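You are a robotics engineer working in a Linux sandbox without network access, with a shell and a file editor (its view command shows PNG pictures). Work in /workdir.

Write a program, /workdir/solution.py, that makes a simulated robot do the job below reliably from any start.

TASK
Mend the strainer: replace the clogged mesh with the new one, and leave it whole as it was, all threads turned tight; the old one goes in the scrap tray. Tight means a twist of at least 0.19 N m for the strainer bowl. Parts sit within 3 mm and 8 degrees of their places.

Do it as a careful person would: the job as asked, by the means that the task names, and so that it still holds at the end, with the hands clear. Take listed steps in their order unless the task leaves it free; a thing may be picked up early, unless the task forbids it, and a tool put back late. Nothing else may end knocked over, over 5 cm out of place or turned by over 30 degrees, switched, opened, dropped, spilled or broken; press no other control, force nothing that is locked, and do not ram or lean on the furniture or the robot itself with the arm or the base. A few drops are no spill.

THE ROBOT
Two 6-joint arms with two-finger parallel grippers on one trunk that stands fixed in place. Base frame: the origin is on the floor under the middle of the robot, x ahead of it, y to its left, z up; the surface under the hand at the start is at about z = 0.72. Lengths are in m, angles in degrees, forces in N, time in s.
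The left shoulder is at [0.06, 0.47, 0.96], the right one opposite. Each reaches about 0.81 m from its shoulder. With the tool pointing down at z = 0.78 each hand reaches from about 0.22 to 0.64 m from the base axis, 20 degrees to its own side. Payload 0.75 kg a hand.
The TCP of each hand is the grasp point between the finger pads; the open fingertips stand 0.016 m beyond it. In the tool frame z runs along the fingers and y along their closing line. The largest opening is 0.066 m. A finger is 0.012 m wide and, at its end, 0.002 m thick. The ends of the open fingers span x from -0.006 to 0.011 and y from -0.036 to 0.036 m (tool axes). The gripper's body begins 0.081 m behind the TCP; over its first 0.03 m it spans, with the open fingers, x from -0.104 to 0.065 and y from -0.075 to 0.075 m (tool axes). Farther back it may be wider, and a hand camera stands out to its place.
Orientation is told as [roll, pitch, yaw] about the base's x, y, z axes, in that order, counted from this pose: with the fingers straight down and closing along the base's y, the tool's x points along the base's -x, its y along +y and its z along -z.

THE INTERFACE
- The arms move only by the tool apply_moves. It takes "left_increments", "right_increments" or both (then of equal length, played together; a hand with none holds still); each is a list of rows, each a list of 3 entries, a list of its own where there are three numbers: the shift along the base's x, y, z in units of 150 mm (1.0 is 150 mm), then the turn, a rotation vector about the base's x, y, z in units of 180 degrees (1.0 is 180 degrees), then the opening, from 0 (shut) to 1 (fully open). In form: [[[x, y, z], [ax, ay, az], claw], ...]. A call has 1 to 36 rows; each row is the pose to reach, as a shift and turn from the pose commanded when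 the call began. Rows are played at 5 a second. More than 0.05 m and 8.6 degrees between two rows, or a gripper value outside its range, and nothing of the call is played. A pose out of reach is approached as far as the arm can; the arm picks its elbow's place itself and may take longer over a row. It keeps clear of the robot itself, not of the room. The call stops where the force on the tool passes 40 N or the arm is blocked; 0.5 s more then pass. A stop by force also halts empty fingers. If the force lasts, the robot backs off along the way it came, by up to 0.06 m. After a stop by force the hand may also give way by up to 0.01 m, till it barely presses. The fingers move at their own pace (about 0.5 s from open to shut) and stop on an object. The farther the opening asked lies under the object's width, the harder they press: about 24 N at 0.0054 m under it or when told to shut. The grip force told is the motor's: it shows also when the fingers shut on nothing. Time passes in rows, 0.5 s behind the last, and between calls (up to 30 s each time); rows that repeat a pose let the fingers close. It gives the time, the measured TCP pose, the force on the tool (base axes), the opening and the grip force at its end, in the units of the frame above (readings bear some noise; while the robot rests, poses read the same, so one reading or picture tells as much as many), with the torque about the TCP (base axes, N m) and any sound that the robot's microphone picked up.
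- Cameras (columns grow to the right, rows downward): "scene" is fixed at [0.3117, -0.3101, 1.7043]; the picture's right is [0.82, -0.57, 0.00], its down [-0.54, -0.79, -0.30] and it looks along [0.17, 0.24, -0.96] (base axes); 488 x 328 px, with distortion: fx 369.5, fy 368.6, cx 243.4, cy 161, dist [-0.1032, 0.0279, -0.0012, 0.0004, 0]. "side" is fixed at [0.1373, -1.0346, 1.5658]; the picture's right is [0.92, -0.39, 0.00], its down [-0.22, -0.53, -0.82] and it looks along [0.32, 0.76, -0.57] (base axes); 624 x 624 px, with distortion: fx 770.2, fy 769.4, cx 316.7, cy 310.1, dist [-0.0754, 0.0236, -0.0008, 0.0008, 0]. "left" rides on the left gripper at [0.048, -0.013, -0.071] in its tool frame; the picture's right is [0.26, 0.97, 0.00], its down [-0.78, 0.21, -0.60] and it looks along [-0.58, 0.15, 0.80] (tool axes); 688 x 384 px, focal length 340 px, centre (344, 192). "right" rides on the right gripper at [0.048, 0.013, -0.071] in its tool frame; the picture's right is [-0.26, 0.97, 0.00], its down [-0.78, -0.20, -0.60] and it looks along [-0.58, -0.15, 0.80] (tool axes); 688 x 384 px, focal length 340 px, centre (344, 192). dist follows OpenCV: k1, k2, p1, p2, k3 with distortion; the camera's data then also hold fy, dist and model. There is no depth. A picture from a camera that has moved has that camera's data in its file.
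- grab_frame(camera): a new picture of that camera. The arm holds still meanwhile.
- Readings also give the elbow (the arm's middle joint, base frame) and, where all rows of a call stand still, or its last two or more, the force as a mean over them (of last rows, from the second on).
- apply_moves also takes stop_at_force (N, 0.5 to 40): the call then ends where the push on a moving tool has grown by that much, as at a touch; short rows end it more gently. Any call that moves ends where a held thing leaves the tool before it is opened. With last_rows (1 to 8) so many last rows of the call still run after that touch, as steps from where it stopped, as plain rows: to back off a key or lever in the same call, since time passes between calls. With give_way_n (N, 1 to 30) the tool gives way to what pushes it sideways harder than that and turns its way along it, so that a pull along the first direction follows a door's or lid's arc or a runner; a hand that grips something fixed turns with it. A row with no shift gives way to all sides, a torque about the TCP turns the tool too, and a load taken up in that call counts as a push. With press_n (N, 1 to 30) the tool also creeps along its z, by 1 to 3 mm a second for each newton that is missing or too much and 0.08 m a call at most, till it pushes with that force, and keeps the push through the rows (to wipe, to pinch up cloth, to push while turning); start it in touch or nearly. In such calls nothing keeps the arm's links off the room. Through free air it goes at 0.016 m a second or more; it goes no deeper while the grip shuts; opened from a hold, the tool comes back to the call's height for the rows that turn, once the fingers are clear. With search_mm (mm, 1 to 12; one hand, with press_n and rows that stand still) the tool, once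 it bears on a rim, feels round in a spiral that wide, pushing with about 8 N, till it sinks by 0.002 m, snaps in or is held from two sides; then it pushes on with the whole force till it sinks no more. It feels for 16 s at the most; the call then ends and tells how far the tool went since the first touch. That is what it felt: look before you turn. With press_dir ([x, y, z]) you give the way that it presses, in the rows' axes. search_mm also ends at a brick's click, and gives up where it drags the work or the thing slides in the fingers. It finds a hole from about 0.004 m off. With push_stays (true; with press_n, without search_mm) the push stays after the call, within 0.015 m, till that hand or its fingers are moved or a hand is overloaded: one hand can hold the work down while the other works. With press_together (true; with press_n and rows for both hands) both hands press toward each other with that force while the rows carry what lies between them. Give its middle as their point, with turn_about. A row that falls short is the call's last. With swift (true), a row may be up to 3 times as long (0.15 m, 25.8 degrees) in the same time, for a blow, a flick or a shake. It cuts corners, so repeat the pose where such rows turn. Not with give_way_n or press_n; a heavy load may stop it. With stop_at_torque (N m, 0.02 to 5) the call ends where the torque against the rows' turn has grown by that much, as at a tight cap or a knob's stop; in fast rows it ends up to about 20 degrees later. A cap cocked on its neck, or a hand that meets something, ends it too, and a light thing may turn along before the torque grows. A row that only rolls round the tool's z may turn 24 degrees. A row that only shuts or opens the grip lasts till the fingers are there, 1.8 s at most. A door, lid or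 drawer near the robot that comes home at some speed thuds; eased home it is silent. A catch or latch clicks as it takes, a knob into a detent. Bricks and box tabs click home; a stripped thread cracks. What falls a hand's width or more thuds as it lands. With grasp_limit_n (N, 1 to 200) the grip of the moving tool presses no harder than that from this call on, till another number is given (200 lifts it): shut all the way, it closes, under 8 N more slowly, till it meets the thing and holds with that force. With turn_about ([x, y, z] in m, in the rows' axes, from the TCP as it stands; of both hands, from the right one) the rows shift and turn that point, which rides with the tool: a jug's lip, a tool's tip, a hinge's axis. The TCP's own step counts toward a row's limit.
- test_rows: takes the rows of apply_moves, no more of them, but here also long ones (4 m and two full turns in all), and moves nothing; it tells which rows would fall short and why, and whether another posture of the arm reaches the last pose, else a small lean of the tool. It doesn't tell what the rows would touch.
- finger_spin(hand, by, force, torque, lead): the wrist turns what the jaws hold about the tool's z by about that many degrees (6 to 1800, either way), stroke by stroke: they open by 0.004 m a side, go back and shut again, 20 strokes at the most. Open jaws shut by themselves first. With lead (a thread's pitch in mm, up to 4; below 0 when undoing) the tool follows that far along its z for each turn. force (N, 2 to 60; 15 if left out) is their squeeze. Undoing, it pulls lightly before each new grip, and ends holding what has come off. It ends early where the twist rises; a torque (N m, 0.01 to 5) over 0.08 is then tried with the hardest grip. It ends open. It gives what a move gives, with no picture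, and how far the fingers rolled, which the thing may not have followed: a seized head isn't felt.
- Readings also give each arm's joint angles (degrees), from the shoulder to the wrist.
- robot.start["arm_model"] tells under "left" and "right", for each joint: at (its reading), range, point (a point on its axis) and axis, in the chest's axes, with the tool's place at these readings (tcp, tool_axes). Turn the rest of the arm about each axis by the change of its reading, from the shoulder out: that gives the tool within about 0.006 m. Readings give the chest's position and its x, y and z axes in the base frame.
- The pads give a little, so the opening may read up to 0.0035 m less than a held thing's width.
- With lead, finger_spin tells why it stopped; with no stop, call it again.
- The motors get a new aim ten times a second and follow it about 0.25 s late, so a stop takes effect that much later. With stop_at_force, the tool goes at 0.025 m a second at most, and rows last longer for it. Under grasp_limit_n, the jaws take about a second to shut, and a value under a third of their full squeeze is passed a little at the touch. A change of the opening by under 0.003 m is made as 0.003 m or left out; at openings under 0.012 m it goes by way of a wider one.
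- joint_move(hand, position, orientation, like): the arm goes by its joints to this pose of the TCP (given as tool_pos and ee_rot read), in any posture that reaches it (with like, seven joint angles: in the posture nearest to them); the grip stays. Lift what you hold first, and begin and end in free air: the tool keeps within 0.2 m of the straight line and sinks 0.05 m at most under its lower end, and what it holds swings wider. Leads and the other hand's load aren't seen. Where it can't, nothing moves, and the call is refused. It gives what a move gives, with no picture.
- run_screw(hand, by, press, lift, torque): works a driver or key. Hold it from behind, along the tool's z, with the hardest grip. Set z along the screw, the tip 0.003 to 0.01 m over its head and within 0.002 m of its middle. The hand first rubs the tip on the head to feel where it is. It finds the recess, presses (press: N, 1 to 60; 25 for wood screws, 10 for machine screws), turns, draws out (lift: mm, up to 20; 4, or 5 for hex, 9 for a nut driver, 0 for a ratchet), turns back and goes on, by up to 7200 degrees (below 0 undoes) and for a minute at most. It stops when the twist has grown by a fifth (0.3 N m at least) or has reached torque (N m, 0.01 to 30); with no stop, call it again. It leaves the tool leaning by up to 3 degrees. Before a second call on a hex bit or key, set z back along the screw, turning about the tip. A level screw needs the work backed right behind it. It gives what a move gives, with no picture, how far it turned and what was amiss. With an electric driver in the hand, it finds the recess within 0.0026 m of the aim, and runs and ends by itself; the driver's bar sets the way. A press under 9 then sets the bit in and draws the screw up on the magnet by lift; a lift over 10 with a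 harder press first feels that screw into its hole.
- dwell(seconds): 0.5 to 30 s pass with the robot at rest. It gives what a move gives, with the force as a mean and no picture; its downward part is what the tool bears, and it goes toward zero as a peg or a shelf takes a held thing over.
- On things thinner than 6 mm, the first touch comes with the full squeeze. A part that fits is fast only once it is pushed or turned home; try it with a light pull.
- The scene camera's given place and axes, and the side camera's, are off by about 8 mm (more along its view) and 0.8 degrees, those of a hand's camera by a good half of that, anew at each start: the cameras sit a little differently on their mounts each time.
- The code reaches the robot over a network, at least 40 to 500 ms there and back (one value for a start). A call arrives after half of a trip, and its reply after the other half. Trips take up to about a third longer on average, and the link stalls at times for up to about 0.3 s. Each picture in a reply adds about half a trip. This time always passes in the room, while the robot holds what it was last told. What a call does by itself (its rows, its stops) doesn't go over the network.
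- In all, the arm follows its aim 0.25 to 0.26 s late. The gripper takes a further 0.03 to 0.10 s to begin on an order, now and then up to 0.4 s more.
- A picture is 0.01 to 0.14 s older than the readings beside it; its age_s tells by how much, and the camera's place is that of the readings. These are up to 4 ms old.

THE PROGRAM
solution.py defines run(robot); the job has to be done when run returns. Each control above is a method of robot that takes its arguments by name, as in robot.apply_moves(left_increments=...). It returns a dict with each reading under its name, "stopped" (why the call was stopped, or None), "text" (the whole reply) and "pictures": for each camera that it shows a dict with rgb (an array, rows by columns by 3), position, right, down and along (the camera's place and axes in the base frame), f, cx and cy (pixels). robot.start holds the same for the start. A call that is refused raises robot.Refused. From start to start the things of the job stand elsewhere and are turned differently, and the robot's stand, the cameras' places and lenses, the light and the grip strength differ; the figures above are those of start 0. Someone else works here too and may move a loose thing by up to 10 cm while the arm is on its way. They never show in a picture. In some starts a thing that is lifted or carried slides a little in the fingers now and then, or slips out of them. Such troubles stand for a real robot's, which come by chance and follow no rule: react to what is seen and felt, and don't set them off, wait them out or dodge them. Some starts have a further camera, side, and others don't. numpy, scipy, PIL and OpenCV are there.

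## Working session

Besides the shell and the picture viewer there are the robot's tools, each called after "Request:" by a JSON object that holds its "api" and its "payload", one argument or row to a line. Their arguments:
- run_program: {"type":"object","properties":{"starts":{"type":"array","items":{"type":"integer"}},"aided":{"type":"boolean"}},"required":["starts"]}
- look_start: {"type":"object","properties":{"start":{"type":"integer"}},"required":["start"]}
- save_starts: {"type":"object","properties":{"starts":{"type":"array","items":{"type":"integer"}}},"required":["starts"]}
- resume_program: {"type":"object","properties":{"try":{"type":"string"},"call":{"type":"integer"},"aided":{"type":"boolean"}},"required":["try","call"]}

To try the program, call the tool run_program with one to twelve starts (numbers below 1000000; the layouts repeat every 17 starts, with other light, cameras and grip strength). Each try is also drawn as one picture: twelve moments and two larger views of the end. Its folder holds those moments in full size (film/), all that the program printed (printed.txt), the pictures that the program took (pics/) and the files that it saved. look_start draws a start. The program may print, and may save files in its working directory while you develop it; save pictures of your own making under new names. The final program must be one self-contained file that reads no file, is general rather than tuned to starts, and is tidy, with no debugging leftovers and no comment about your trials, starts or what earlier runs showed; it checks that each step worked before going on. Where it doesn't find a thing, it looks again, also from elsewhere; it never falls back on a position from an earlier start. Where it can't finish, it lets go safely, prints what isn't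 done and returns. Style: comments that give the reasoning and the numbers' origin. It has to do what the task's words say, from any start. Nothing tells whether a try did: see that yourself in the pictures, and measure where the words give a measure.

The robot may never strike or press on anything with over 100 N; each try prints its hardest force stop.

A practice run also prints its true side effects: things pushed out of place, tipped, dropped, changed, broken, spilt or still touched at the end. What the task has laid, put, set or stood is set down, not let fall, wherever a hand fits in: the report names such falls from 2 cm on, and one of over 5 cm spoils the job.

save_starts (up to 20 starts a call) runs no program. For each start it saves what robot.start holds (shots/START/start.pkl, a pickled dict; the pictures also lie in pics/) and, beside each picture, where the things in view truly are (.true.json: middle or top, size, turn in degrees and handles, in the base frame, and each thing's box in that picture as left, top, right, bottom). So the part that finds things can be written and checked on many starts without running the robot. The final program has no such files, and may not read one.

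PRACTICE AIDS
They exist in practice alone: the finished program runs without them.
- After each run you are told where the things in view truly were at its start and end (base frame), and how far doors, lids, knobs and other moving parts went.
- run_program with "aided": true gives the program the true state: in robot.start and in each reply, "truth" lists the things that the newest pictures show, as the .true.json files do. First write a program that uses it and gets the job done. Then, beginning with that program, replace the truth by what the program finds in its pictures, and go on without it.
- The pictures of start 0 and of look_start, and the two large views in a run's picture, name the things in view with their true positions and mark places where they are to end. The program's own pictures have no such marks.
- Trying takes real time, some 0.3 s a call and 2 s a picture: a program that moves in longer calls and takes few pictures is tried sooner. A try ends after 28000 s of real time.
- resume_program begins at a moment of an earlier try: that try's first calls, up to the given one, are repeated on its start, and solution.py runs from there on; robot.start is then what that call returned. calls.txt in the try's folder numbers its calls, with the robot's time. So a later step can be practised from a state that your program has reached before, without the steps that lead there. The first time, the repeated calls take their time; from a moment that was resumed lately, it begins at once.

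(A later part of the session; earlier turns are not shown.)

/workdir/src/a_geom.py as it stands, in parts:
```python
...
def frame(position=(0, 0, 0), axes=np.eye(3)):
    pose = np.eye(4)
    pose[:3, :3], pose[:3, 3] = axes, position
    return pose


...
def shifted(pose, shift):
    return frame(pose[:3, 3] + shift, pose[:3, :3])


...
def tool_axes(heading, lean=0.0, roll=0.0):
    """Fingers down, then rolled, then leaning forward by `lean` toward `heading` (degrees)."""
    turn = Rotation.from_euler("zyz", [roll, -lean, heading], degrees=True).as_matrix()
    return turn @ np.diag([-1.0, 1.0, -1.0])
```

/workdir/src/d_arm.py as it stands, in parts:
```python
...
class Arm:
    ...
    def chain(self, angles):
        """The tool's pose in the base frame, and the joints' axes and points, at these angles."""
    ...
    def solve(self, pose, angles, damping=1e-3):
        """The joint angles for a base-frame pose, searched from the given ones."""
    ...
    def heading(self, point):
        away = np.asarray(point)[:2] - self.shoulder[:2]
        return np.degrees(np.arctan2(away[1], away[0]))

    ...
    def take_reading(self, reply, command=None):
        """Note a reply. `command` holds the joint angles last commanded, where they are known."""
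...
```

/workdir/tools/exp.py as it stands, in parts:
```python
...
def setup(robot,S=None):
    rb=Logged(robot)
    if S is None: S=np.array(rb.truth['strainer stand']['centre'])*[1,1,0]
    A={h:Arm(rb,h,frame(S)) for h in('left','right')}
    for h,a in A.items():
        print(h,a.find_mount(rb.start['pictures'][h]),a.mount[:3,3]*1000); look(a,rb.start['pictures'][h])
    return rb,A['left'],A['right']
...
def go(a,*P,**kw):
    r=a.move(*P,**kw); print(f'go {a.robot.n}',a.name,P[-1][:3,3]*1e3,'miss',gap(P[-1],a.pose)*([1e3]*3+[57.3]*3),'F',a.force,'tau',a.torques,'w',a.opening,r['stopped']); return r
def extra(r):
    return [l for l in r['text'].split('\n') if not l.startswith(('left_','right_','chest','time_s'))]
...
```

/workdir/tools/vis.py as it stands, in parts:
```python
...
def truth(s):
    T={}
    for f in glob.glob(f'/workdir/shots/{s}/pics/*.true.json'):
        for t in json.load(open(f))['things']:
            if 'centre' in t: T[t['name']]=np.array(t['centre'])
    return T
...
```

```bash
cd /workdir; cat src/a_geom.py src/b_cam.py src/c_kit.py
```

```text
import cv2
import numpy as np
from scipy.spatial.transform import Rotation

UP = np.array([0.0, 0.0, 1.0])


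class Trouble(Exception):
    """A step did not work and cannot be made good."""


# ---------------------------------------------------------------- poses (4 x 4 matrices)

def frame(position=(0, 0, 0), axes=np.eye(3)):
    pose = np.eye(4)
    pose[:3, :3], pose[:3, 3] = axes, position
    return pose


def rotation(vector):
    return cv2.Rodrigues(np.asarray(vector, float))[0]


def rotvec(axes):
    return Rotation.from_matrix(axes).as_rotvec()


def twist(step):
    """The pose that six numbers stand for: a shift and a rotation vector."""
    return frame(step[:3], rotation(step[3:6]))


def nudged(pose, step):
    """The pose shifted, and turned about its own origin, along the outer axes."""
    return frame(pose[:3, 3] + step[:3], rotation(step[3:6]) @ pose[:3, :3])


def shifted(pose, shift):
    return frame(pose[:3, 3] + shift, pose[:3, :3])


def gap(start, end):
    """The step with which nudged() leads from start to end."""
    return np.r_[end[:3, 3] - start[:3, 3], rotvec(end[:3, :3] @ start[:3, :3].T)]


def apply(pose, points):
    return np.asarray(points, float) @ pose[:3, :3].T + pose[:3, 3]


def unit(vectors):
    return vectors / (np.linalg.norm(vectors, axis=-1, keepdims=True) + 1e-12)


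def angle_between(a, b):
    return np.degrees(np.arccos(np.clip(unit(a) @ unit(b), -1, 1)))


def slopes(function, x, step=1e-5):
    """Jacobian by forward differences."""
    base = function(x)
    return np.stack([(function(x + step * e) - base) / step for e in np.eye(len(x))], -1)


def tool_axes(heading, lean=0.0, roll=0.0):
    """Fingers down, then rolled, then leaning forward by `lean` toward `heading` (degrees)."""
    turn = Rotation.from_euler("zyz", [roll, -lean, heading], degrees=True).as_matrix()
    return turn @ np.diag([-1.0, 1.0, -1.0])


# ---------------------------------------------------------------- pictures

class View:
    """A picture with its camera's pose (columns: right, down, along)."""

    def __init__(self, picture, pose=None):
        self.picture = picture
        self.image = picture["rgb"].astype(np.float32)
        self.focal = np.array([picture["f"], picture.get("fy", picture["f"])], float)
        self.centre = np.array([picture["cx"], picture["cy"]], float)
        self.distortion = np.array(picture.get("dist", np.zeros(5)), float)
        self.pose = self.given_pose(picture) if pose is None else pose

    @staticmethod
    def given_pose(picture):
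        axes = np.array([picture["right"], picture["down"], picture["along"]], float).T
        return frame(picture["position"], Rotation.from_matrix(axes).as_matrix())

    def project(self, points, pose=None):
        """Pixels of the points; those behind the camera or far aside land outside the picture."""
        pose = self.pose if pose is None else pose
        local = (np.asarray(points, float) - pose[:3, 3]) @ pose[:3, :3]
        flat = local[..., :2] / np.maximum(local[..., 2:], 1e-3)
        if self.distortion.any():
            k1, k2, p1, p2, k3 = self.distortion
            x, y = flat[..., 0], flat[..., 1]
            r2 = np.minimum(x * x + y * y, 1.2)
            gain = 1 + r2 * (k1 + r2 * (k2 + r2 * k3))
            flat = np.stack([x * gain + 2 * p1 * x * y + p2 * (r2 + 2 * x * x),
                             y * gain + 2 * p2 * x * y + p1 * (r2 + 2 * y * y)], -1)
        return flat * self.focal + self.centre

    def ray(self, pixels):
        flat = (np.asarray(pixels, float) - self.centre) / self.focal
        if self.distortion.any():
            flat = cv2.undistortPoints(flat.reshape(-1, 1, 2), np.eye(3), self.distortion).reshape(flat.shape)
        return unit(np.concatenate([flat, np.ones(flat.shape[:-1] + (1,))], -1) @ self.pose[:3, :3].T)

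    def on_level(self, pixels, z):
        ray, eye = self.ray(pixels), self.pose[:3, 3]
        return eye + ray * (z - eye[2]) / ray[..., 2:]

    def contains(self, pixels, margin=4):
        height, width = self.image.shape[:2]
        return ((pixels > margin) & (pixels < [width - 1 - margin, height - 1 - margin])).all(-1)

    def outline(self, points, tangents, pose=None):
        """Pixels and outward normals of an outline that runs counter-clockwise as it is seen."""
        pixels = self.project(points, pose)
        along = unit(self.project(points + 1e-4 * tangents, pose) - pixels)
        return pixels, along[:, ::-1] * [-1, 1]


def sample(image, pixels):
    grid = pixels.reshape(len(pixels), -1, 2).astype(np.float32)
    values = cv2.remap(image, grid[..., 0], grid[..., 1], cv2.INTER_LINEAR, borderMode=cv2.BORDER_REPLICATE)
    return values.reshape(pixels.shape[:-1] + image.shape[2:])


def find_edges(view, pixels, normals, steps, reach):
    """Search along each normal for an edge; returns its offset (px) and a quality from 0 to 1.

    An edge is known by its step, log(inside) - log(outside) per colour channel, since that
    ratio does not change with exposure or colour cast.
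    """
    span = np.arange(-int(reach) - 4, int(reach) + 5)
    across = np.array([-1.5, 0, 1.5])[:, None] * (normals[:, ::-1] * [1, -1])[:, None, None]
    line = pixels[:, None] + span[:, None] * normals[:, None]
    profile = sample(view.image, line[:, :, None] + across).mean(2)
    log = np.log(profile + 10)
    seen = (log[:, 1:-7] + log[:, 2:-6] + log[:, 3:-5] - log[:, 5:-3] - log[:, 6:-2] - log[:, 7:-1]) / 3
    hue = unit(steps)
    along = np.einsum("ntc,nc->nt", seen, hue)
    aside = np.linalg.norm(seen - along[..., None] * hue[:, None], axis=2)
    share = np.clip(along / np.linalg.norm(steps, axis=1, keepdims=True), 1e-6, None)
    score = np.minimum(share, share ** -1.5) * np.exp(-0.5 * (aside / (0.08 + 0.15 * np.abs(along))) ** 2)
    score *= view.contains(line[:, 4:-4], 3)
    best = (score * np.exp(-0.5 * (span[4:-4] / (reach + 1)) ** 2)).argmax(1)
    rows, near = np.arange(len(pixels))[:, None], np.arange(-2, 3)
    quality = score[rows[:, 0], best]
    # The fraction of a pixel comes from the centroid of the steepest part of the slope.
    slope = np.clip(-np.einsum("ntc,nc->nt", np.gradient(profile, axis=1), hue), 0, None)
    peak = best + 4 + near[slope[rows, best[:, None] + 4 + near].argmax(1)]
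    mass = slope[rows, peak[:, None] + near]
    mass = np.clip(mass - 0.35 * mass[:, 2:3], 0, None) + 1e-9
    return span[peak] + mass @ near / mass.sum(1), quality


class EdgeFit:
    """Fits the parameters x of a model to a picture's edges, under a Gaussian prior about 0.

    model(x) gives pixels, outward normals, colour steps and which of them can be seen. The
    search narrows through `reaches` (px). Each edge point counts as good to one pixel.
    """

    def __init__(self, view, model, prior, reaches, start=None):
        prior = np.asarray(prior, float)
        stiffness = np.diag(prior ** -2) if prior.ndim == 1 else np.linalg.inv(prior)
        x = np.zeros(len(prior)) if start is None else np.array(start, float)
        self.x, self.covariance, self.hits, self.share = x, np.linalg.inv(stiffness), 0, 0.0
        for reach in reaches:
            pixels, normals, steps, visible = model(x)
            used = np.flatnonzero(visible & view.contains(pixels))
            if len(used) < 8:
                self.hits, self.share = 0, 0.0
                return
            normals = normals[used]
            offset, quality = find_edges(view, pixels[used], normals, steps[used], reach)
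            jacobian = slopes(lambda y: (model(y)[0][used] * normals).sum(1), x)
            trust = np.clip((quality - 0.15) / 0.35, 0, 1)
            change = np.zeros(len(x))
            for scale in np.maximum(reach / np.array([1, 2, 3, 5, 8, 8]), 0.7):
                weight = trust / (1 + ((jacobian @ change - offset) / scale) ** 2) ** 2
                information = jacobian.T @ (jacobian * weight[:, None]) + stiffness
                change = np.linalg.solve(information, jacobian.T @ (weight * offset) - stiffness @ x)
            x = x + change
            self.x, self.covariance = x, np.linalg.inv(information)
            self.hits, self.share = int((weight > 0.25).sum()), float((weight > 0.25).mean())
            self.found, self.weight, self.used = pixels[used] + normals * offset[:, None], weight, used


# ---------------------------------------------------------------- the kit
# The kit frame has its origin under the strainer's axis, z as in the base frame and the
# board's long side along y. Sizes (m) were measured on the kit and in pictures of it.

BOARD_Z, PLATE_Z = 0.732, 0.744
BOARD = (0.04, 0.0, 0.15, 0.37)                 # middle x, y; half sizes x, y
PLATE = (0.0, 0.0, 0.0596, 0.0848)
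LABEL = (-0.0501, 0.0, 0.00684, 0.0554)

WOOD_TO_TABLE, WOOD_TO_SHADE = (0.58, 0.39, 0.27), (0.82, 0.72, 0.67)
PLATE_TO_WOOD, LABEL_TO_PLATE = (-0.52, -0.33, -0.08), (0.72, 0.62, 0.53)
FINGER_TO_REST = (-1.2, -1.1, -0.95)


def rectangle(shape, eye, counts):
    """Points along a level rectangle, their tangents, and whether their side faces the eye."""
    x, y, half_x, half_y = shape
    corners = np.array([[-1, -1], [1, -1], [1, 1], [-1, 1], [-1, -1]]) * [half_x, half_y] + [x, y]
    points, tangents, facing = [], [], []
    for i in range(4):
        side, count = corners[i + 1] - corners[i], counts[i % 2]
        points += list(corners[i] + np.outer((np.arange(count) + 0.5) / count, side))
        tangents += [np.r_[unit(side), 0]] * count
        facing += [(eye[:2] - corners[i]) @ [side[1], -side[0]] > 0] * count
    return np.array(points), np.array(tangents), np.array(facing)


def kit_edges(eye):
    """The straight edges of the board, the stand's plate and its label, as seen from the eye."""
    board, board_along, board_facing = rectangle(BOARD, eye, (40, 100))
    plate, plate_along, plate_facing = rectangle(PLATE, eye, (30, 42))
    label, label_along, _ = rectangle(LABEL, eye, (4, 28))
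    # Where a side of the plate shows, it is that side's foot that meets the wood.
    heights = np.r_[np.full(len(board), BOARD_Z), np.where(plate_facing, BOARD_Z, PLATE_Z),
                    np.full(len(label), PLATE_Z + 0.0003)]
    steps = np.vstack([np.where(board_facing[:, None], WOOD_TO_SHADE, WOOD_TO_TABLE),
                       np.tile(PLATE_TO_WOOD, (len(plate), 1)), np.tile(LABEL_TO_PLATE, (len(label), 1))])
    return (np.c_[np.vstack([board, plate, label]), heights],
            np.vstack([board_along, plate_along, label_along]), steps)


def finger_corners(opening, side):
    """The corners of a finger's outline as the hand camera sees it, in the tool frame."""
    corners = np.array([[-0.01734, 0.00431, -0.0293], [-0.00141, 0, 0.0157], [0.00831, 0, 0.0157],
                        [0.00831, 0.00235, 0.0157], [0.01662, 0.01885, -0.0243]])
    return (corners + [0, opening / 2, 0]) * [1, side, 1]


def finger_edges(opening):
    points, tangents = [], []
    for side in (1, -1):
        corners = finger_corners(opening, side)
        for first, count, margin in ((0, 30, 0.03), (1, 12, 0.12), (3, 30, 0.03)):
            edge = corners[first + 1] - corners[first]
            points += list(corners[first] + np.outer(np.linspace(margin, 1 - margin, count), edge))
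            tangents += [-side * edge] * count
    return np.array(points), np.array(tangents)
```

```bash
cd /workdir; cat src/d_arm.py tools/exp.py tools/devlog.py
```

```text
# ---------------------------------------------------------------- an arm

JOINTS = [0, 1, 3, 4, 5, 6]      # the readings' third joint is a dummy
FULL_OPENING = 0.066
WRIST_REACH = 0.599              # shoulder to wrist: 0.606 m stretched, less a margin for the elbow
# A joint rests behind its command by its friction. The lag (degrees; waist, shoulder, elbow,
# three of the wrist) was measured moving either way, and so was the lag per N m of motor torque.
LAG_RISING = np.radians([0.13, 0.82, 0.33, 0.15, 0.15, 0.15])
LAG_FALLING = np.radians([-0.13, -1.60, -0.43, -0.15, -0.15, -0.15])
LAG_PER_TORQUE = np.radians([0.9, 0.78, 0.45])
# Spread of the errors between motor readings and the true pose: six joint zeros (2 to 6 degrees
# at the hand in all), the hand on its flange, and the kit as first seen from afar.
ERROR_SPREAD = np.r_[[0.015] * 3, [0.045] * 3, [0.002] * 3, [0.006] * 3, 0.012, 0.012, 0.004, 0.005, 0.005, 0.02]


class Arm:
    """One arm, steered in the kit frame by the true pose that its own camera tells."""

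    def __init__(self, robot, name, kit):
        self.robot, self.name, self.side = robot, name, 1 if name == "left" else -1
        start, model = robot.start, robot.start["arm_model"][name]
        chest = frame(start["chest position"], np.array(start["chest axes"]).T)
        self.zero = np.radians(model["at"])[JOINTS]
        self.joint_axes = unit(np.array(model["axis"])[JOINTS] @ chest[:3, :3].T)
        self.joint_points = apply(chest, np.array(model["point"])[JOINTS])
        self.zero_pose = chest @ frame(model["tcp"], Rotation.from_matrix(np.array(model["tool_axes"]).T).as_matrix())
        self.into_kit = np.linalg.inv(kit)
        self.shoulder = apply(self.into_kit, self.joint_points[1])
        self.errors, self.covariance = np.zeros(18), np.diag(ERROR_SPREAD ** 2)
        self.claw, self.lag, self.last_look = 1.0, np.zeros(6), None
        self.take_reading(start)
        picture = start["pictures"][name]
        self.given_mount = np.linalg.inv(self.read_pose(start)) @ View.given_pose(picture)
        self.mount = self.given_mount

    # ---- kinematics

    def chain(self, angles):
        """The tool's pose in the base frame, and the joints' axes and points, at these angles."""
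        axes, points, moved = np.empty((6, 3)), np.empty((6, 3)), np.eye(4)
        for i in range(6):
            axes[i], points[i] = moved[:3, :3] @ self.joint_axes[i], apply(moved, self.joint_points[i])
            turn = rotation(axes[i] * (angles[i] - self.zero[i]))
            moved = frame(points[i] - turn @ points[i], turn) @ moved
        return moved @ self.zero_pose, axes, points

    def solve(self, pose, angles, damping=1e-3):
        """The joint angles for a base-frame pose, searched from the given ones."""
        for _ in range(40):
            now, axes, points = self.chain(angles)
            jacobian = np.c_[np.cross(axes, now[:3, 3] - points), axes].T
            step = np.linalg.solve(jacobian.T @ jacobian + damping ** 2 * np.eye(6), jacobian.T @ gap(now, pose))
            angles = angles + step * min(1, 0.2 / (np.abs(step).max() + 1e-12))
            if np.abs(step).max() < 1e-4:
                break
        return angles

    def true_pose(self, angles, errors=None):
        errors = self.errors if errors is None else errors
        return twist(errors[12:]) @ self.into_kit @ self.chain(angles + errors[:6])[0] @ twist(errors[6:12])

    def angles_for(self, pose, angles):
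        outer = np.linalg.inv(twist(self.errors[12:]) @ self.into_kit)
        flange = outer @ pose @ np.linalg.inv(twist(self.errors[6:12]))
        return self.solve(flange, angles + self.errors[:6]) - self.errors[:6]

    @property
    def pose(self):
        return self.true_pose(self.angles)

    def heading(self, point):
        away = np.asarray(point)[:2] - self.shoulder[:2]
        return np.degrees(np.arctan2(away[1], away[0]))

    def stretch(self, pose):
        """How far from the shoulder the wrist must be for this pose of the tool."""
        outer = twist(self.errors[12:]) @ self.into_kit
        wrist = apply(np.linalg.inv(self.zero_pose), self.joint_points[4])
        return np.linalg.norm(apply(pose @ np.linalg.inv(twist(self.errors[6:12])), wrist)
                              - apply(outer, self.joint_points[1]))

    # ---- readings

    def read_pose(self, reply):
        axes = Rotation.from_euler("xyz", reply[self.name + "_ee_rot"], degrees=True).as_matrix()
        return frame(reply[self.name + "_tool_pos"], axes @ tool_axes(0))

    def take_reading(self, reply, command=None):
        """Note a reply. `command` holds the joint angles last commanded, where they are known."""
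        self.reply = reply
        rounded = np.radians(reply[self.name + "_joint angles"])[JOINTS]
        self.angles = self.solve(self.read_pose(reply), rounded, damping=0.02)
        self.opening = reply[self.name + "_gripper_width"]
        self.force = np.array(reply.get(self.name + "_mean force", reply[self.name + "_contact_force"]))
        # The force is reckoned from the first three motors, so it tells how far each lags.
        _, axes, points = self.chain(self.angles)
        self.torques = -np.cross(axes[:3], points[4] - points[:3]) @ self.force
        felt = np.r_[LAG_PER_TORQUE * self.torques, 0, 0, 0]
        if command is None:
            self.lag = felt
        else:
            self.lag = 0.7 * (command - self.angles) + 0.3 * felt
            self.lag[3:] = np.clip(command[3:] - self.angles[3:], 1.5 * LAG_FALLING[3:], 1.5 * LAG_RISING[3:])
        return reply

    # ---- moving

    def play(self, rows, command=None, **options):
        reply = self.robot.apply_moves(**{self.name + "_increments": rows}, **options)
        return self.take_reading(reply, None if reply["stopped"] or options else command)

    def row(self, step):
        return [list(step[:3] / 0.15), list(step[3:] / np.pi), self.claw]

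    def follow(self, poses, hold=2, **options):
        """Go through these true poses, one a row, each joint led by its lag."""
        for first in range(0, len(poses), 32):
            angles, lag = self.angles, self.lag
            origin, rows = self.chain(angles + lag)[0], []
            for pose in poses[first:first + 32]:
                goal = self.angles_for(pose, angles)
                # A joint that need hardly move (under 0.04 degrees) is left where it sticks.
                pull = np.clip(np.abs(goal - angles) / np.radians(0.04) - 0.5, 0, 1)
                lag = lag + pull * (np.where(goal > angles, LAG_RISING, LAG_FALLING) - lag)
                angles = goal
                rows.append(self.row(gap(origin, self.chain(angles + lag)[0])))
            reply = self.play(rows + rows[-1:] * hold, angles + lag, **options)
            if reply["stopped"]:
                break
        return reply

    def line(self, start, end, pace):
        step = gap(start, end)
        count = int(max(np.linalg.norm(step[:3]) / pace, np.degrees(np.linalg.norm(step[3:])) / 5)) + 1
        return [nudged(start, step * k / count) for k in range(1, count + 1)]

    def move(self, *poses, pace=0.02, **options):
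        path = [self.pose]
        for pose in poses:
            path += self.line(path[-1], pose, pace)
        return self.follow(path[1:], **options)

    def set_claw(self, claw, **options):
        self.claw = float(np.clip(claw, 0, 1))
        return self.play([self.row(np.zeros(6))] * 3, self.angles + self.lag, **options)

    # ---- seeing

    def picture(self):
        return self.robot.grab_frame(camera=self.name)["pictures"][self.name]

    def find_mount(self, picture):
        """The camera's true place on the hand (up to 15 mm off), from the open fingers' outline."""
        view = View(picture, self.given_mount)
        points, tangents = finger_edges(self.opening)
        steps, visible = np.tile(FINGER_TO_REST, (len(points), 1)), np.ones(len(points), bool)
        fit = EdgeFit(view, lambda x: (*view.outline(points, tangents, nudged(view.pose, x)), steps, visible),
                      [0.005] * 6, (60, 45, 30, 16, 8, 4, 3))
        self.mount = nudged(view.pose, fit.x)
        return fit.share > 0.6

    def look(self, picture=None):
        """Take a picture, and correct the arm's errors by the kit's edges in it."""
        picture = self.picture() if picture is None else picture
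        self.angles = self.solve(View.given_pose(picture) @ np.linalg.inv(self.given_mount), self.angles, 0.02)
        view = View(picture, self.pose @ self.mount)
        if self.last_look is not None:
            # What the error model leaves (about 1 mm, 0.15 degrees) changes with the posture.
            moved = min(1.0, 0.1 + np.abs(self.angles - self.last_look).max() / 0.25)
            self.covariance[6:12, 6:12] += moved * np.diag([0.001] * 3 + [0.0025] * 3) ** 2
        effect = slopes(lambda e: gap(view.pose, self.true_pose(self.angles, e) @ self.mount), self.errors)
        prior = effect @ self.covariance @ effect.T
        points, tangents, steps = kit_edges(view.pose[:3, 3])
        visible = np.ones(len(points), bool)
        doubt = view.focal[0] * np.sqrt(np.trace(prior[3:, 3:]))
        reaches = [r for r in (45, 30, 16) if r < 3 * doubt] + [8, 4, 3]
        fit = EdgeFit(view, lambda x: (*view.outline(points, tangents, nudged(view.pose, x)), steps, visible),
                      prior, reaches)
        view.fit = fit
        if fit.hits >= 40:
            gain = self.covariance @ effect.T @ np.linalg.inv(prior)
            self.errors = self.errors + gain @ fit.x
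            self.covariance = self.covariance - gain @ (prior - fit.covariance) @ gain.T
            self.last_look = self.angles
            view.pose = self.pose @ self.mount
        return view


import sys,glob
sys.path.insert(0,'/workdir/tools')
from devlog import *
for f in sorted(glob.glob('/workdir/src/[a-y]_*.py')): exec(compile(open(f).read(),f,'exec'))
VIEWS=[]
def setup(robot,S=None):
    rb=Logged(robot)
    if S is None: S=np.array(rb.truth['strainer stand']['centre'])*[1,1,0]
    A={h:Arm(rb,h,frame(S)) for h in('left','right')}
    for h,a in A.items():
        print(h,a.find_mount(rb.start['pictures'][h]),a.mount[:3,3]*1000); look(a,rb.start['pictures'][h])
    return rb,A['left'],A['right']
def look(a,pic=None,tag=''):
    p0=a.pose; v=a.look(pic); g=gap(p0,a.pose)
    print(f'  look#{len(VIEWS)} call {a.robot.n}',tag,a.name,'hits',v.fit.hits,'change',g*([1e3]*3+[57.3]*3),'sd',np.sqrt(np.diag(v.fit.covariance))[:3]*1e3)
    VIEWS.append(dict(picture=v.picture,pose=v.pose,tool=a.pose,tag=tag,opening=a.opening,truth=dict(a.robot.truth),mount=a.mount)); return v
def go(a,*P,**kw):
    r=a.move(*P,**kw); print(f'go {a.robot.n}',a.name,P[-1][:3,3]*1e3,'miss',gap(P[-1],a.pose)*([1e3]*3+[57.3]*3),'F',a.force,'tau',a.torques,'w',a.opening,r['stopped']); return r
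def extra(r):
    return [l for l in r['text'].split('\n') if not l.startswith(('left_','right_','chest','time_s'))]
def state(a,r,tag=''):
    print(f'{tag} {a.robot.n} t',r['time_s'],'pos',a.pose[:3,3]*1e3,'z',a.pose[:3,2]*57.3,'roll %.0f'%np.degrees(a.angles[5]),'F',a.force,'M',r[a.name+'_moment'],'w',a.opening,r[a.name+'_gripper_force'],extra(r))
def save(): pickle.dump(VIEWS,open('views.pkl','wb'))
import pickle, numpy as np, time
np.set_printoptions(precision=2,suppress=True,linewidth=200)
class Logged:
    def __init__(s,robot): s.r=robot; s.start=robot.start; s.Refused=robot.Refused; s.log=[]; s.n=0; s.truth={}; s.note(robot.start)
    def note(s,r):
        for t in r.get('truth',[]) or []:
            if 'centre' in t: s.truth[t['name']]=t
    def __getattr__(s,k):
        f=getattr(s.r,k)
        def g(**kw):
            r=f(**kw); s.n+=1; s.note(r); s.log.append((k,kw,r)); return r
        return g
    def tr(s,*names):
        return {n:(s.truth[n]['centre'],s.truth[n]['yaw'],s.truth[n]['tilt']) for n in names}
```

```bash
cd /workdir; cat runs/007_start3/printed.txt; cat tools/vis.py tools/tile.py; ls runs/007_start3 runs/007_start3/pics
```

```text
left True [ 48.66 -14.41 -77.36]
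  look#0 call 0  left hits 110 change [-0.69  5.02 -0.03 -0.48  2.1   0.64] sd [0.88 1.18 0.58]
right True [ 48.81  14.17 -65.7 ]
  look#1 call 0  right hits 134 change [-2.1   0.1   0.18  3.17 -0.21  0.51] sd [1.03 1.4  0.55]
go 1 left [ -61.79  321.62 1014.27] miss [-1.63 -0.96 10.25 -0.92 -0.33 -0.32] F [ 7.14 -7.14  2.64] tau [-0.06 -1.6   1.01] w 0.0661 None
go 2 right [-30. -30. 960.] miss [ 0.08 -1.49 -2.97  0.29  0.58 -0.13] F [-6.6  -6.63 -2.16] tau [ 0.07  0.85 -1.22] w 0.0661 None
  look#2 call 3  right hits 218 change [ 2.62  1.58 -0.09 -0.23 -0.01 -0.12] sd [0.46 0.4  0.44]
go 4 right [  0.   0. 920.] miss [-1.25 -3.87 -3.24 -0.34  0.4   0.08] F [-6.42 -6.95 -0.64] tau [ 0.23  1.16 -0.87] w 0.0661 None
  look#3 call 5  right hits 154 change [ 1.13  0.23  0.43  0.02 -0.06  0.  ] sd [0.4  0.35 0.32]
go 6 right [  0.   0. 900.] miss [-1.23 -3.34 -1.17 -0.32  0.07 -0.1 ] F [1.52 1.56 2.99] tau [-0.02  1.18  1.05] w 0.0661 None
  look#4 call 7  right hits 140 change [ 0.93  0.39 -0.31 -0.08 -0.04 -0.04] sd [0.33 0.31 0.29]
go 8 right [  0.   0. 900.] miss [-1.73 -1.61 -0.77 -0.38  0.07  0.15] F [-5.97 -6.34 -0.65] tau [ 0.14  0.88 -0.94] w 0.0661 None
go 9 right [  0.   0. 900.] miss [-1.56 -0.1  -0.75  0.33  0.18  0.13] F [-1.02 -0.23  1.87] tau [-0.27  1.05  0.46] w 0.0661 None
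go 10 right [  0.   0. 855.] miss [-2.29 -1.79  0.24  0.26  0.24  0.03] F [1.63 1.88 2.87] tau [-0.1   1.18  1.09] w 0.0661 None
  look#5 call 11  right hits 127 change [ 0.85  0.03 -0.16  0.   -0.   -0.05] sd [0.26 0.27 0.23]
go 12 right [  0.   0. 855.] miss [-0.3  -1.4   0.46  0.05 -0.1  -0.02] F [-6.5  -6.98  0.29] tau [ 0.2   1.04 -1.06] w 0.0661 None
go 13 right [  0.   0. 855.] miss [-0.51 -0.9   0.56  0.05 -0.1  -0.01] F [-5.36 -5.58  0.44] tau [ 0.1   0.95 -0.8 ] w 0.0661 None
grip 14 t 19.4 pos [ -1.54  -0.38 855.23] z [ -0.13  -0.15 -57.3 ] roll 2 F [-4.47 -5.44  1.09] M [0.04, -0.03, 0.05] w 0.0475 30.5 ["right joints allow a turn about the tool's z of: [170.0, -170.0]"]
  look#6 call 15  right hits 112 change [ 0.72  0.1   0.15  0.07 -0.04 -0.06] sd [0.23 0.28 0.2 ]
spin 16 t 95.1 pos [ -1.23   2.16 855.29] z [  0.72   0.85 -57.29] roll -149 F [-2.43 -2.89 -1.25] M [0.15, -0.12, 0.0] w 0.0657 0.1 ['fingers rolled: -331.0', 'strokes: 5']
  look#7 call 17  right hits 47 change [ 2.73 -2.95  1.03 -0.17  0.93  0.03] sd [1.24 0.9  0.53]
{'strainer bowl': ([0.412, -0.129, 0.833], -120.0, 0), 'strainer stand': ([0.412, -0.129, 0.765], -89.0, 0)}
spin 18 t 166.2 pos [  1.16  -2.33 847.16] z [  0.36  -0.52 -57.3 ] roll -148 F [-3.84 -4.39 -1.88] M [0.17, -0.09, 0.01] w 0.0657 0.0 ['fingers rolled: -134.0', 'strokes: 4']
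  look#8 call 19  right hits 40 change [ 0.78  1.83 -0.1   0.05  0.22 -0.04] sd [0.92 0.84 0.44]
{'strainer bowl': ([0.412, -0.129, 0.833], 12.0, 0), 'strainer stand': ([0.412, -0.129, 0.765], -89.0, 0)}
spin 20 t 201.9 pos [ -0.63  -3.06 848.92] z [ -0.    -0.45 -57.3 ] roll -146 F [1.79 1.58 0.63] M [-0.1, 0.18, -0.01] w 0.0661 0.0 ['fingers rolled: -360.0', 'strokes: 3']
  look#9 call 21  right hits 38 change [-0.14  2.12  0.17  0.07  0.08 -0.03] sd [0.79 0.84 0.43]
{'strainer bowl': ([0.412, -0.129, 0.835], 12.0, 0), 'strainer stand': ([0.412, -0.129, 0.765], -89.0, 0)}
spin 22 t 248.1 pos [ -6.24  -3.71 851.86] z [  0.5   -0.29 -57.3 ] roll -145 F [2.2  2.11 0.68] M [-0.14, 0.17, 0.02] w 0.0661 0.1 ['fingers rolled: -360.0', 'strokes: 3']
  look#10 call 23  right hits 38 change [-0.04  1.83  0.    0.04  0.08  0.02] sd [0.89 0.89 0.49]
{'strainer bowl': ([0.412, -0.129, 0.837], 13.0, 0), 'strainer stand': ([0.412, -0.129, 0.765], -89.0, 0)}
spin 24 t 318.9 pos [  3.18  -0.81 834.47] z [  0.75  -0.83 -57.29] roll -167 F [2.8  2.95 0.68] M [-0.1, 0.16, -0.01] w 0.0657 0.1 ['fingers rolled: -292.0', 'strokes: 4']
  look#11 call 25  right hits 57 change [ 1.5   2.21 -0.16 -0.06  0.18 -0.33] sd [0.76 0.93 0.33]
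{'strainer bowl': ([0.412, -0.129, 0.837], -54.0, 0), 'strainer stand': ([0.412, -0.129, 0.765], -89.0, 0)}
spin 26 t 389.5 pos [  5.28   0.26 819.07] z [  1.31  -1.24 -57.27] roll -175 F [4.01 3.8  0.34] M [-0.08, 0.14, 0.02] w 0.0657 0.0 ['fingers rolled: -137.0', 'strokes: 4']
  look#12 call 27  right hits 57 change [-1.07  1.2   0.04  0.06 -0.03  0.  ] sd [0.73 0.9  0.28]
{'strainer bowl': ([0.412, -0.129, 0.837], 82.0, 0), 'strainer stand': ([0.412, -0.129, 0.765], -89.0, 0)}
import numpy as np, cv2, pickle, json, glob
from scipy.spatial.transform import Rotation as Rot
class Cam:
    def __init__(s,pic):
        s.rgb=pic.get('rgb'); s.p=np.array(pic['position'],float)
        M=np.array([pic['right'],pic['down'],pic['along']],float); u,_,v=np.linalg.svd(M); s.M=u@v
        s.f=np.array([pic['f'],pic.get('fy',pic['f'])]); s.c=np.array([pic['cx'],pic['cy']]); s.dist=np.array(pic.get('dist',np.zeros(5)),float)
    def project(s,P):
        q=(np.asarray(P,float)-s.p)@s.M.T; z=np.maximum(q[...,2:],1e-3); n=q[...,:2]/z
        if s.dist.any():
            k1,k2,p1,p2,k3=s.dist; x,y=n[...,0],n[...,1]; r=x*x+y*y; g=1+k1*r+k2*r*r+k3*r**3
            n=np.stack([x*g+2*p1*x*y+p2*(r+2*x*x),y*g+p1*(r+2*y*y)+2*p2*x*y],-1)
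        return n*s.f+s.c
    def ray(s,px):
        n=(np.asarray(px,float)-s.c)/s.f
        if s.dist.any(): n=cv2.undistortPoints(n.reshape(-1,1,2),np.eye(3),s.dist).reshape(n.shape)
        d=np.concatenate([n,np.ones(n.shape[:-1]+(1,))],-1)@s.M
        return d/np.linalg.norm(d,axis=-1,keepdims=True)
    def on(s,px,z):
        d=s.ray(px); return s.p+d*((z-s.p[2])/d[...,2:])
def circle(c,r,n=60):
    a=np.linspace(0,2*np.pi,n+1); return np.array(c)+r*np.stack([np.cos(a),np.sin(a),0*a],-1)
def rect(c,hx,hy,n=20):
    C=np.array([[-hx,-hy,0],[hx,-hy,0],[hx,hy,0],[-hx,hy,0],[-hx,-hy,0]])+c
    return np.vstack([np.linspace(C[i],C[i+1],n) for i in range(4)])
def draw(im,cam,P,sc=1,col=(0,255,0)):
    ok=((P-cam.p)@cam.M[2])>0.01
    q=(cam.project(P)+0.5)*sc-0.5
    for i in range(len(q)-1):
        if ok[i] and ok[i+1] and np.abs(q[i:i+2]).max()<2e4: cv2.line(im,tuple((q[i]*16).astype(int)),tuple((q[i+1]*16).astype(int)),col,1,cv2.LINE_AA,4)
def big(cam,sc): return cv2.resize(cam.rgb[:,:,::-1],None,fx=sc,fy=sc,interpolation=cv2.INTER_CUBIC)
def tile(ims,cols,name='/workdir/view/m.png'):
    ims=list(ims)
    H=max(i.shape[0] for i in ims); W=max(i.shape[1] for i in ims)
    ims=[cv2.copyMakeBorder(i,0,H-i.shape[0],0,W-i.shape[1],0) for i in ims]
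    while len(ims)%cols: ims.append(np.zeros_like(ims[0]))
    cv2.imwrite(name,np.vstack([np.hstack(ims[i:i+cols]) for i in range(0,len(ims),cols)]))
def truth(s):
    T={}
    for f in glob.glob(f'/workdir/shots/{s}/pics/*.true.json'):
        for t in json.load(open(f))['things']:
            if 'centre' in t: T[t['name']]=np.array(t['centre'])
    return T
def start(s): return pickle.load(open(f'/workdir/shots/{s}/start.pkl','rb'))
import sys, numpy as np, cv2, os
cols=int(sys.argv[1]); sc=float(sys.argv[2]); fs=sys.argv[3:]
ims=[]
for f in fs:
    im=cv2.imread(f)
    im=cv2.resize(im,None,fx=sc,fy=sc,interpolation=cv2.INTER_CUBIC if sc>1 else cv2.INTER_AREA)
    cv2.putText(im,os.path.basename(f),(5,20),0,0.6,(0,255,255),2); ims.append(im)
H=max(i.shape[0] for i in ims); W=max(i.shape[1] for i in ims)
ims=[cv2.copyMakeBorder(i,0,H-i.shape[0],0,W-i.shape[1],0) for i in ims]
while len(ims)%cols: ims.append(np.zeros_like(ims[0]))
cv2.imwrite('/workdir/view/m.png',np.vstack([np.hstack(ims[i:i+cols]) for i in range(0,len(ims),cols)]))
runs/007_start3:
calls.txt
film
film.png
pics
printed.txt
solution.py
views.pkl

runs/007_start3/pics:
000_left.json
000_left.png
000_right.json
000_right.png
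000_scene.json
000_scene.png
000_side.json
000_side.png
004_right.json
004_right.png
006_right.json
006_right.png
008_right.json
008_right.png
013_right.json
013_right.png
018_right.json
018_right.png
021_right.json
021_right.png
024_right.json
024_right.png
027_right.json
027_right.png
030_right.json
030_right.png
033_right.json
033_right.png
036_right.json
036_right.png
```

View /workdir/runs/007_start3/film.png

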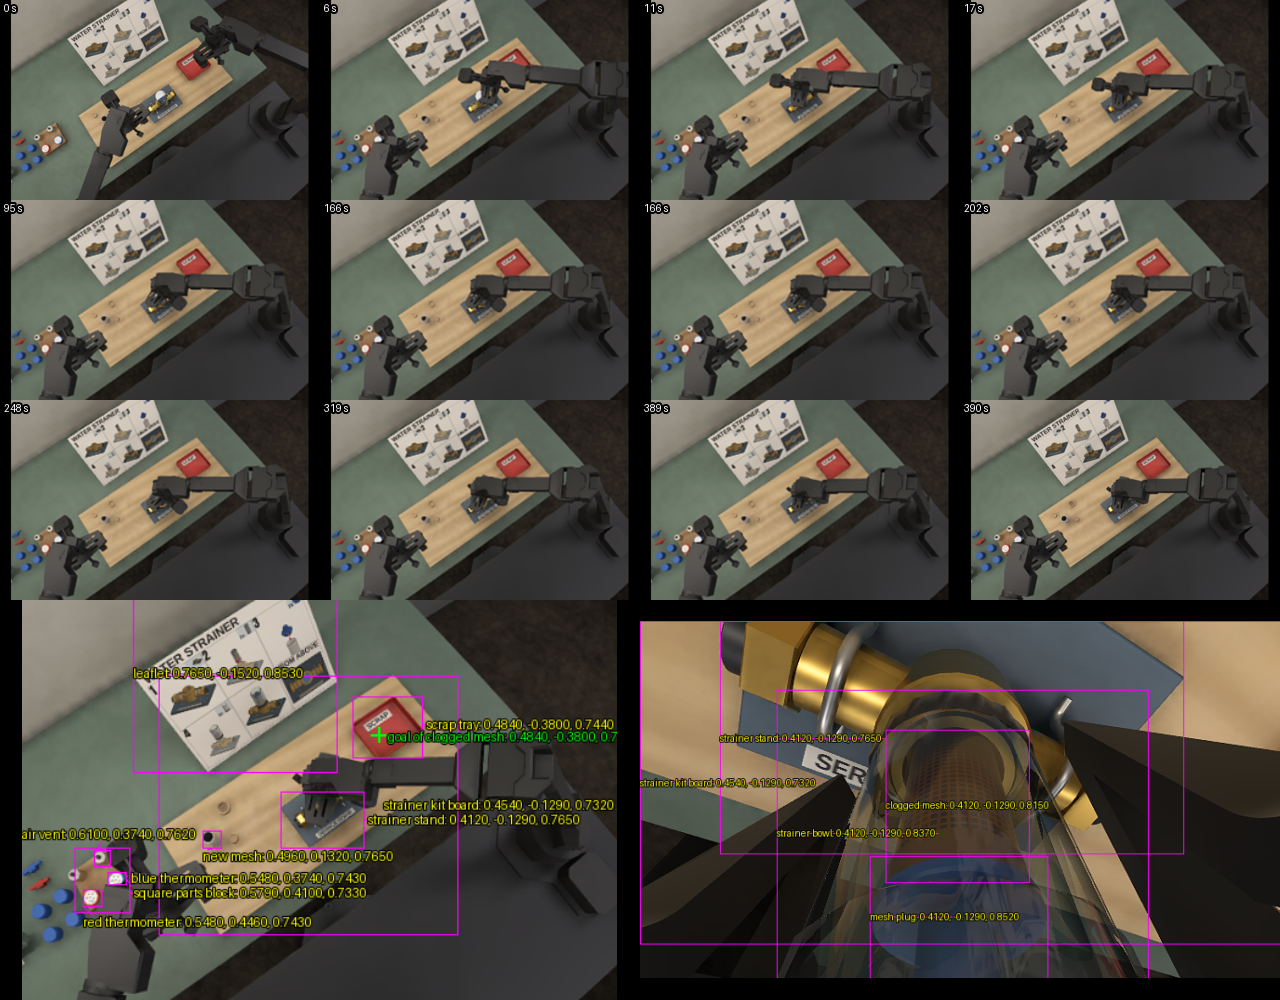

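```bash
cd /workdir; cat > solution.py <<'EOF'
import sys; sys.path.insert(0,'/workdir/tools')
from exp import *
def run(robot):
  D=[]
  try:
    rb,L,R=setup(robot)
    go(L,shifted(L.pose,[0,.15,.03]))
    P=frame(np.array(rb.truth['strainer stand']['centre'])*[1,1,0]+[-.03,-.03,.93],tool_axes(R.heading([0,0])))
    e=Rotation.from_matrix(P[:3,:3]@tool_axes(0).T).as_euler('xyz',degrees=True)
    r=rb.joint_move(hand='right',position=list(P[:3,3]),orientation=list(e)); print(extra(r))
    C=P
    def rec(r,tag):
        R.take_reading(r); aim=R.solve(C,R.angles)
        D.append(dict(tag=tag,aim=aim,q=R.angles,tau=R.torques,r={k:v for k,v in r.items() if k!='pictures'}))
    rec(r,'jm'); rec(rb.dwell(seconds=2),'dwell'); rec(rb.dwell(seconds=10),'dwell')
    def jm(dq,n,tag,hold=2):
        nonlocal C
        aim=R.solve(C,R.angles)
        rows=[R.row(gap(C,R.chain(aim+np.radians(dq)*k/n)[0])) for k in range(1,n+1)]
        r=rb.apply_moves(right_increments=rows+rows[-1:]*hold); C=R.chain(aim+np.radians(dq))[0]; rec(r,tag)
    for s in [1,1,1,1,1,1,-1,-1,-1,-1,-1,-1,-1,1,1,1,1]:
        jm(s*np.array([.15,-.6,.4,.15,.15,.15]),1,'small')
    for s in [-1,1]:
        jm(s*np.array([3,-3,3,3,3,3.]),3,'big'); rec(rb.dwell(seconds=3),'dwell')
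    for s in [1,-1,-1,1]:
        jm(s*np.array([0,0,0,0,0,150.]),19,'roll')
  finally: pickle.dump(D,open('d.pkl','wb'))
EOF
```

```text
(no output)
```

Request:
{"api": "run_program", "payload": {
  "starts": [3,1,22],
  "aided": true
}}

```text
start 3: the program ran to its end; ended at 72 s after 29 calls; force stops 0; side effects: none; picture: runs/008_start3/film.png
truly, at the start (base frame, m): new mesh middle [0.495, 0.131, 0.765], turned -26.0 degrees; mesh plug middle [0.413, -0.13, 0.852], turned -90.0 degrees; strainer bowl middle [0.413, -0.13, 0.831], turned -90.0 degrees; clogged mesh middle [0.413, -0.13, 0.815], turned -90.0 degrees; scrap tray top [0.483, -0.38, 0.736], turned -90.0 degrees; strainer stand middle [0.413, -0.13, 0.765], turned -90.0 degrees; scrap tray middle [0.483, -0.38, 0.744], turned -90.0 degrees; strainer kit board middle [0.453, -0.13, 0.732], turned -90.0 degrees
truly, at the end (base frame, m): new mesh middle [0.495, 0.131, 0.765], turned -26.0 degrees; mesh plug middle [0.413, -0.13, 0.852], turned -90.0 degrees; strainer bowl middle [0.413, -0.13, 0.831], turned -90.0 degrees; clogged mesh middle [0.413, -0.13, 0.815], turned -90.0 degrees; scrap tray top [0.483, -0.38, 0.736], turned -90.0 degrees; strainer stand middle [0.413, -0.13, 0.765], turned -90.0 degrees; strainer kit board middle [0.453, -0.13, 0.732], turned -90.0 degrees; scrap tray middle [0.483, -0.38, 0.744], turned -90.0 degrees; blue thermometer middle [0.548, 0.374, 0.743], turned -90.0 degrees; leaflet middle [0.765, -0.152, 0.853], turned -88.0 degrees; air vent middle [0.61, 0.374, 0.762], turned -90.0 degrees; red thermometer middle [0.548, 0.446, 0.743], turned -90.0 degrees; square parts block middle [0.579, 0.41, 0.733], turned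 -90.0 degrees
left True [ 48.66 -14.41 -77.36]
  look#0 call 0  left hits 110 change [-0.69  5.02 -0.03 -0.48  2.1   0.64] sd [0.88 1.18 0.58]
right True [ 48.81  14.17 -65.7 ]
  look#1 call 0  right hits 134 change [-2.1   0.1   0.18  3.17 -0.21  0.51] sd [1.03 1.4  0.55]
go 1 left [ -61.79  321.62 1014.27] miss [-1.23 -0.66 10.84 -0.92 -0.43 -0.32] F [ 7.13 -7.12  2.61] tau [-0.06 -1.61  1.  ] w 0.0661 None
[]

start 1: the program ran to its end; ended at 69 s after 29 calls; force stops 0; side effects: none; picture: runs/008_start1/film.png
truly, at the start (base frame, m): new mesh middle [0.405, 0.122, 0.765], turned -11.0 degrees; mesh plug middle [0.413, -0.03, 0.852], turned -90.0 degrees; strainer bowl middle [0.413, -0.03, 0.831], turned -90.0 degrees; clogged mesh middle [0.413, -0.03, 0.815], turned -90.0 degrees; scrap tray top [0.483, -0.28, 0.736], turned -90.0 degrees; strainer stand middle [0.413, -0.03, 0.765], turned -90.0 degrees; strainer kit board middle [0.453, -0.03, 0.732], turned -90.0 degrees; scrap tray middle [0.483, -0.28, 0.744], turned -90.0 degrees
truly, at the end (base frame, m): new mesh middle [0.405, 0.122, 0.765], turned -11.0 degrees; mesh plug middle [0.413, -0.03, 0.852], turned -90.0 degrees; strainer bowl middle [0.413, -0.03, 0.831], turned -90.0 degrees; clogged mesh middle [0.413, -0.03, 0.815], turned -90.0 degrees; scrap tray top [0.483, -0.28, 0.736], turned -90.0 degrees; strainer stand middle [0.413, -0.03, 0.765], turned -90.0 degrees; strainer kit board middle [0.453, -0.03, 0.732], turned -90.0 degrees; scrap tray middle [0.483, -0.28, 0.744], turned -90.0 degrees; leaflet middle [0.764, -0.128, 0.853], turned -88.0 degrees
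left True [ 45.76  -8.71 -69.52]
  look#0 call 0  left hits 277 change [ 0.99 -3.57  0.04  1.23 -3.23 -1.19] sd [0.67 1.13 0.66]
right True [ 51.38  13.61 -67.34]
  look#1 call 0  right hits 290 change [-3.61 -0.62  3.17  1.56  1.66  0.08] sd [0.83 1.18 0.58]
go 1 left [-128.51  240.33 1098.14] miss [ 2.1   1.13  9.13 -0.96 -0.42  0.2 ] F [ 4.75 -6.4   3.82] tau [-0.23 -1.46  0.78] w 0.0659 None
[]

start 22: the program ran to its end; ended at 70 s after 29 calls; force stops 0; side effects: none; picture: runs/008_start22/film.png
truly, at the start (base frame, m): new mesh middle [0.447, 0.204, 0.765], turned -56.0 degrees; mesh plug middle [0.463, -0.08, 0.852], turned -90.0 degrees; strainer bowl middle [0.463, -0.08, 0.831], turned -90.0 degrees; clogged mesh middle [0.463, -0.08, 0.815], turned -90.0 degrees; scrap tray top [0.533, -0.33, 0.736], turned -90.0 degrees; strainer stand middle [0.463, -0.08, 0.765], turned -90.0 degrees; strainer kit board middle [0.503, -0.08, 0.732], turned -90.0 degrees; scrap tray middle [0.533, -0.33, 0.744], turned -90.0 degrees
truly, at the end (base frame, m): new mesh middle [0.447, 0.204, 0.765], turned -56.0 degrees; mesh plug middle [0.463, -0.08, 0.852], turned -90.0 degrees; strainer bowl middle [0.463, -0.08, 0.831], turned -90.0 degrees; clogged mesh middle [0.463, -0.08, 0.815], turned -90.0 degrees; scrap tray top [0.533, -0.33, 0.736], turned -90.0 degrees; strainer stand middle [0.463, -0.08, 0.765], turned -90.0 degrees; strainer kit board middle [0.503, -0.08, 0.732], turned -90.0 degrees; scrap tray middle [0.533, -0.33, 0.744], turned -90.0 degrees; leaflet middle [0.816, -0.157, 0.853], turned -78.0 degrees; blue thermometer middle [0.598, 0.424, 0.743], turned -90.0 degrees
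left True [ 51.61 -11.09 -67.87]
  look#0 call 0  left hits 212 change [ 2.56  1.56 -0.59  1.79 -1.73  4.27] sd [0.57 0.82 0.5 ]
right True [ 50.53  12.78 -69.02]
  look#1 call 0  right hits 254 change [ 4.25 -7.58  0.71 -4.3   1.31  2.06] sd [1.01 1.5  0.65]
go 1 left [-112.14  296.26 1045.81] miss [-1.17  0.13  4.77 -0.27 -0.17 -0.44] F [ 6.38 -6.35  3.33] tau [-0.21 -1.32  1.02] w 0.066 None
[]
```

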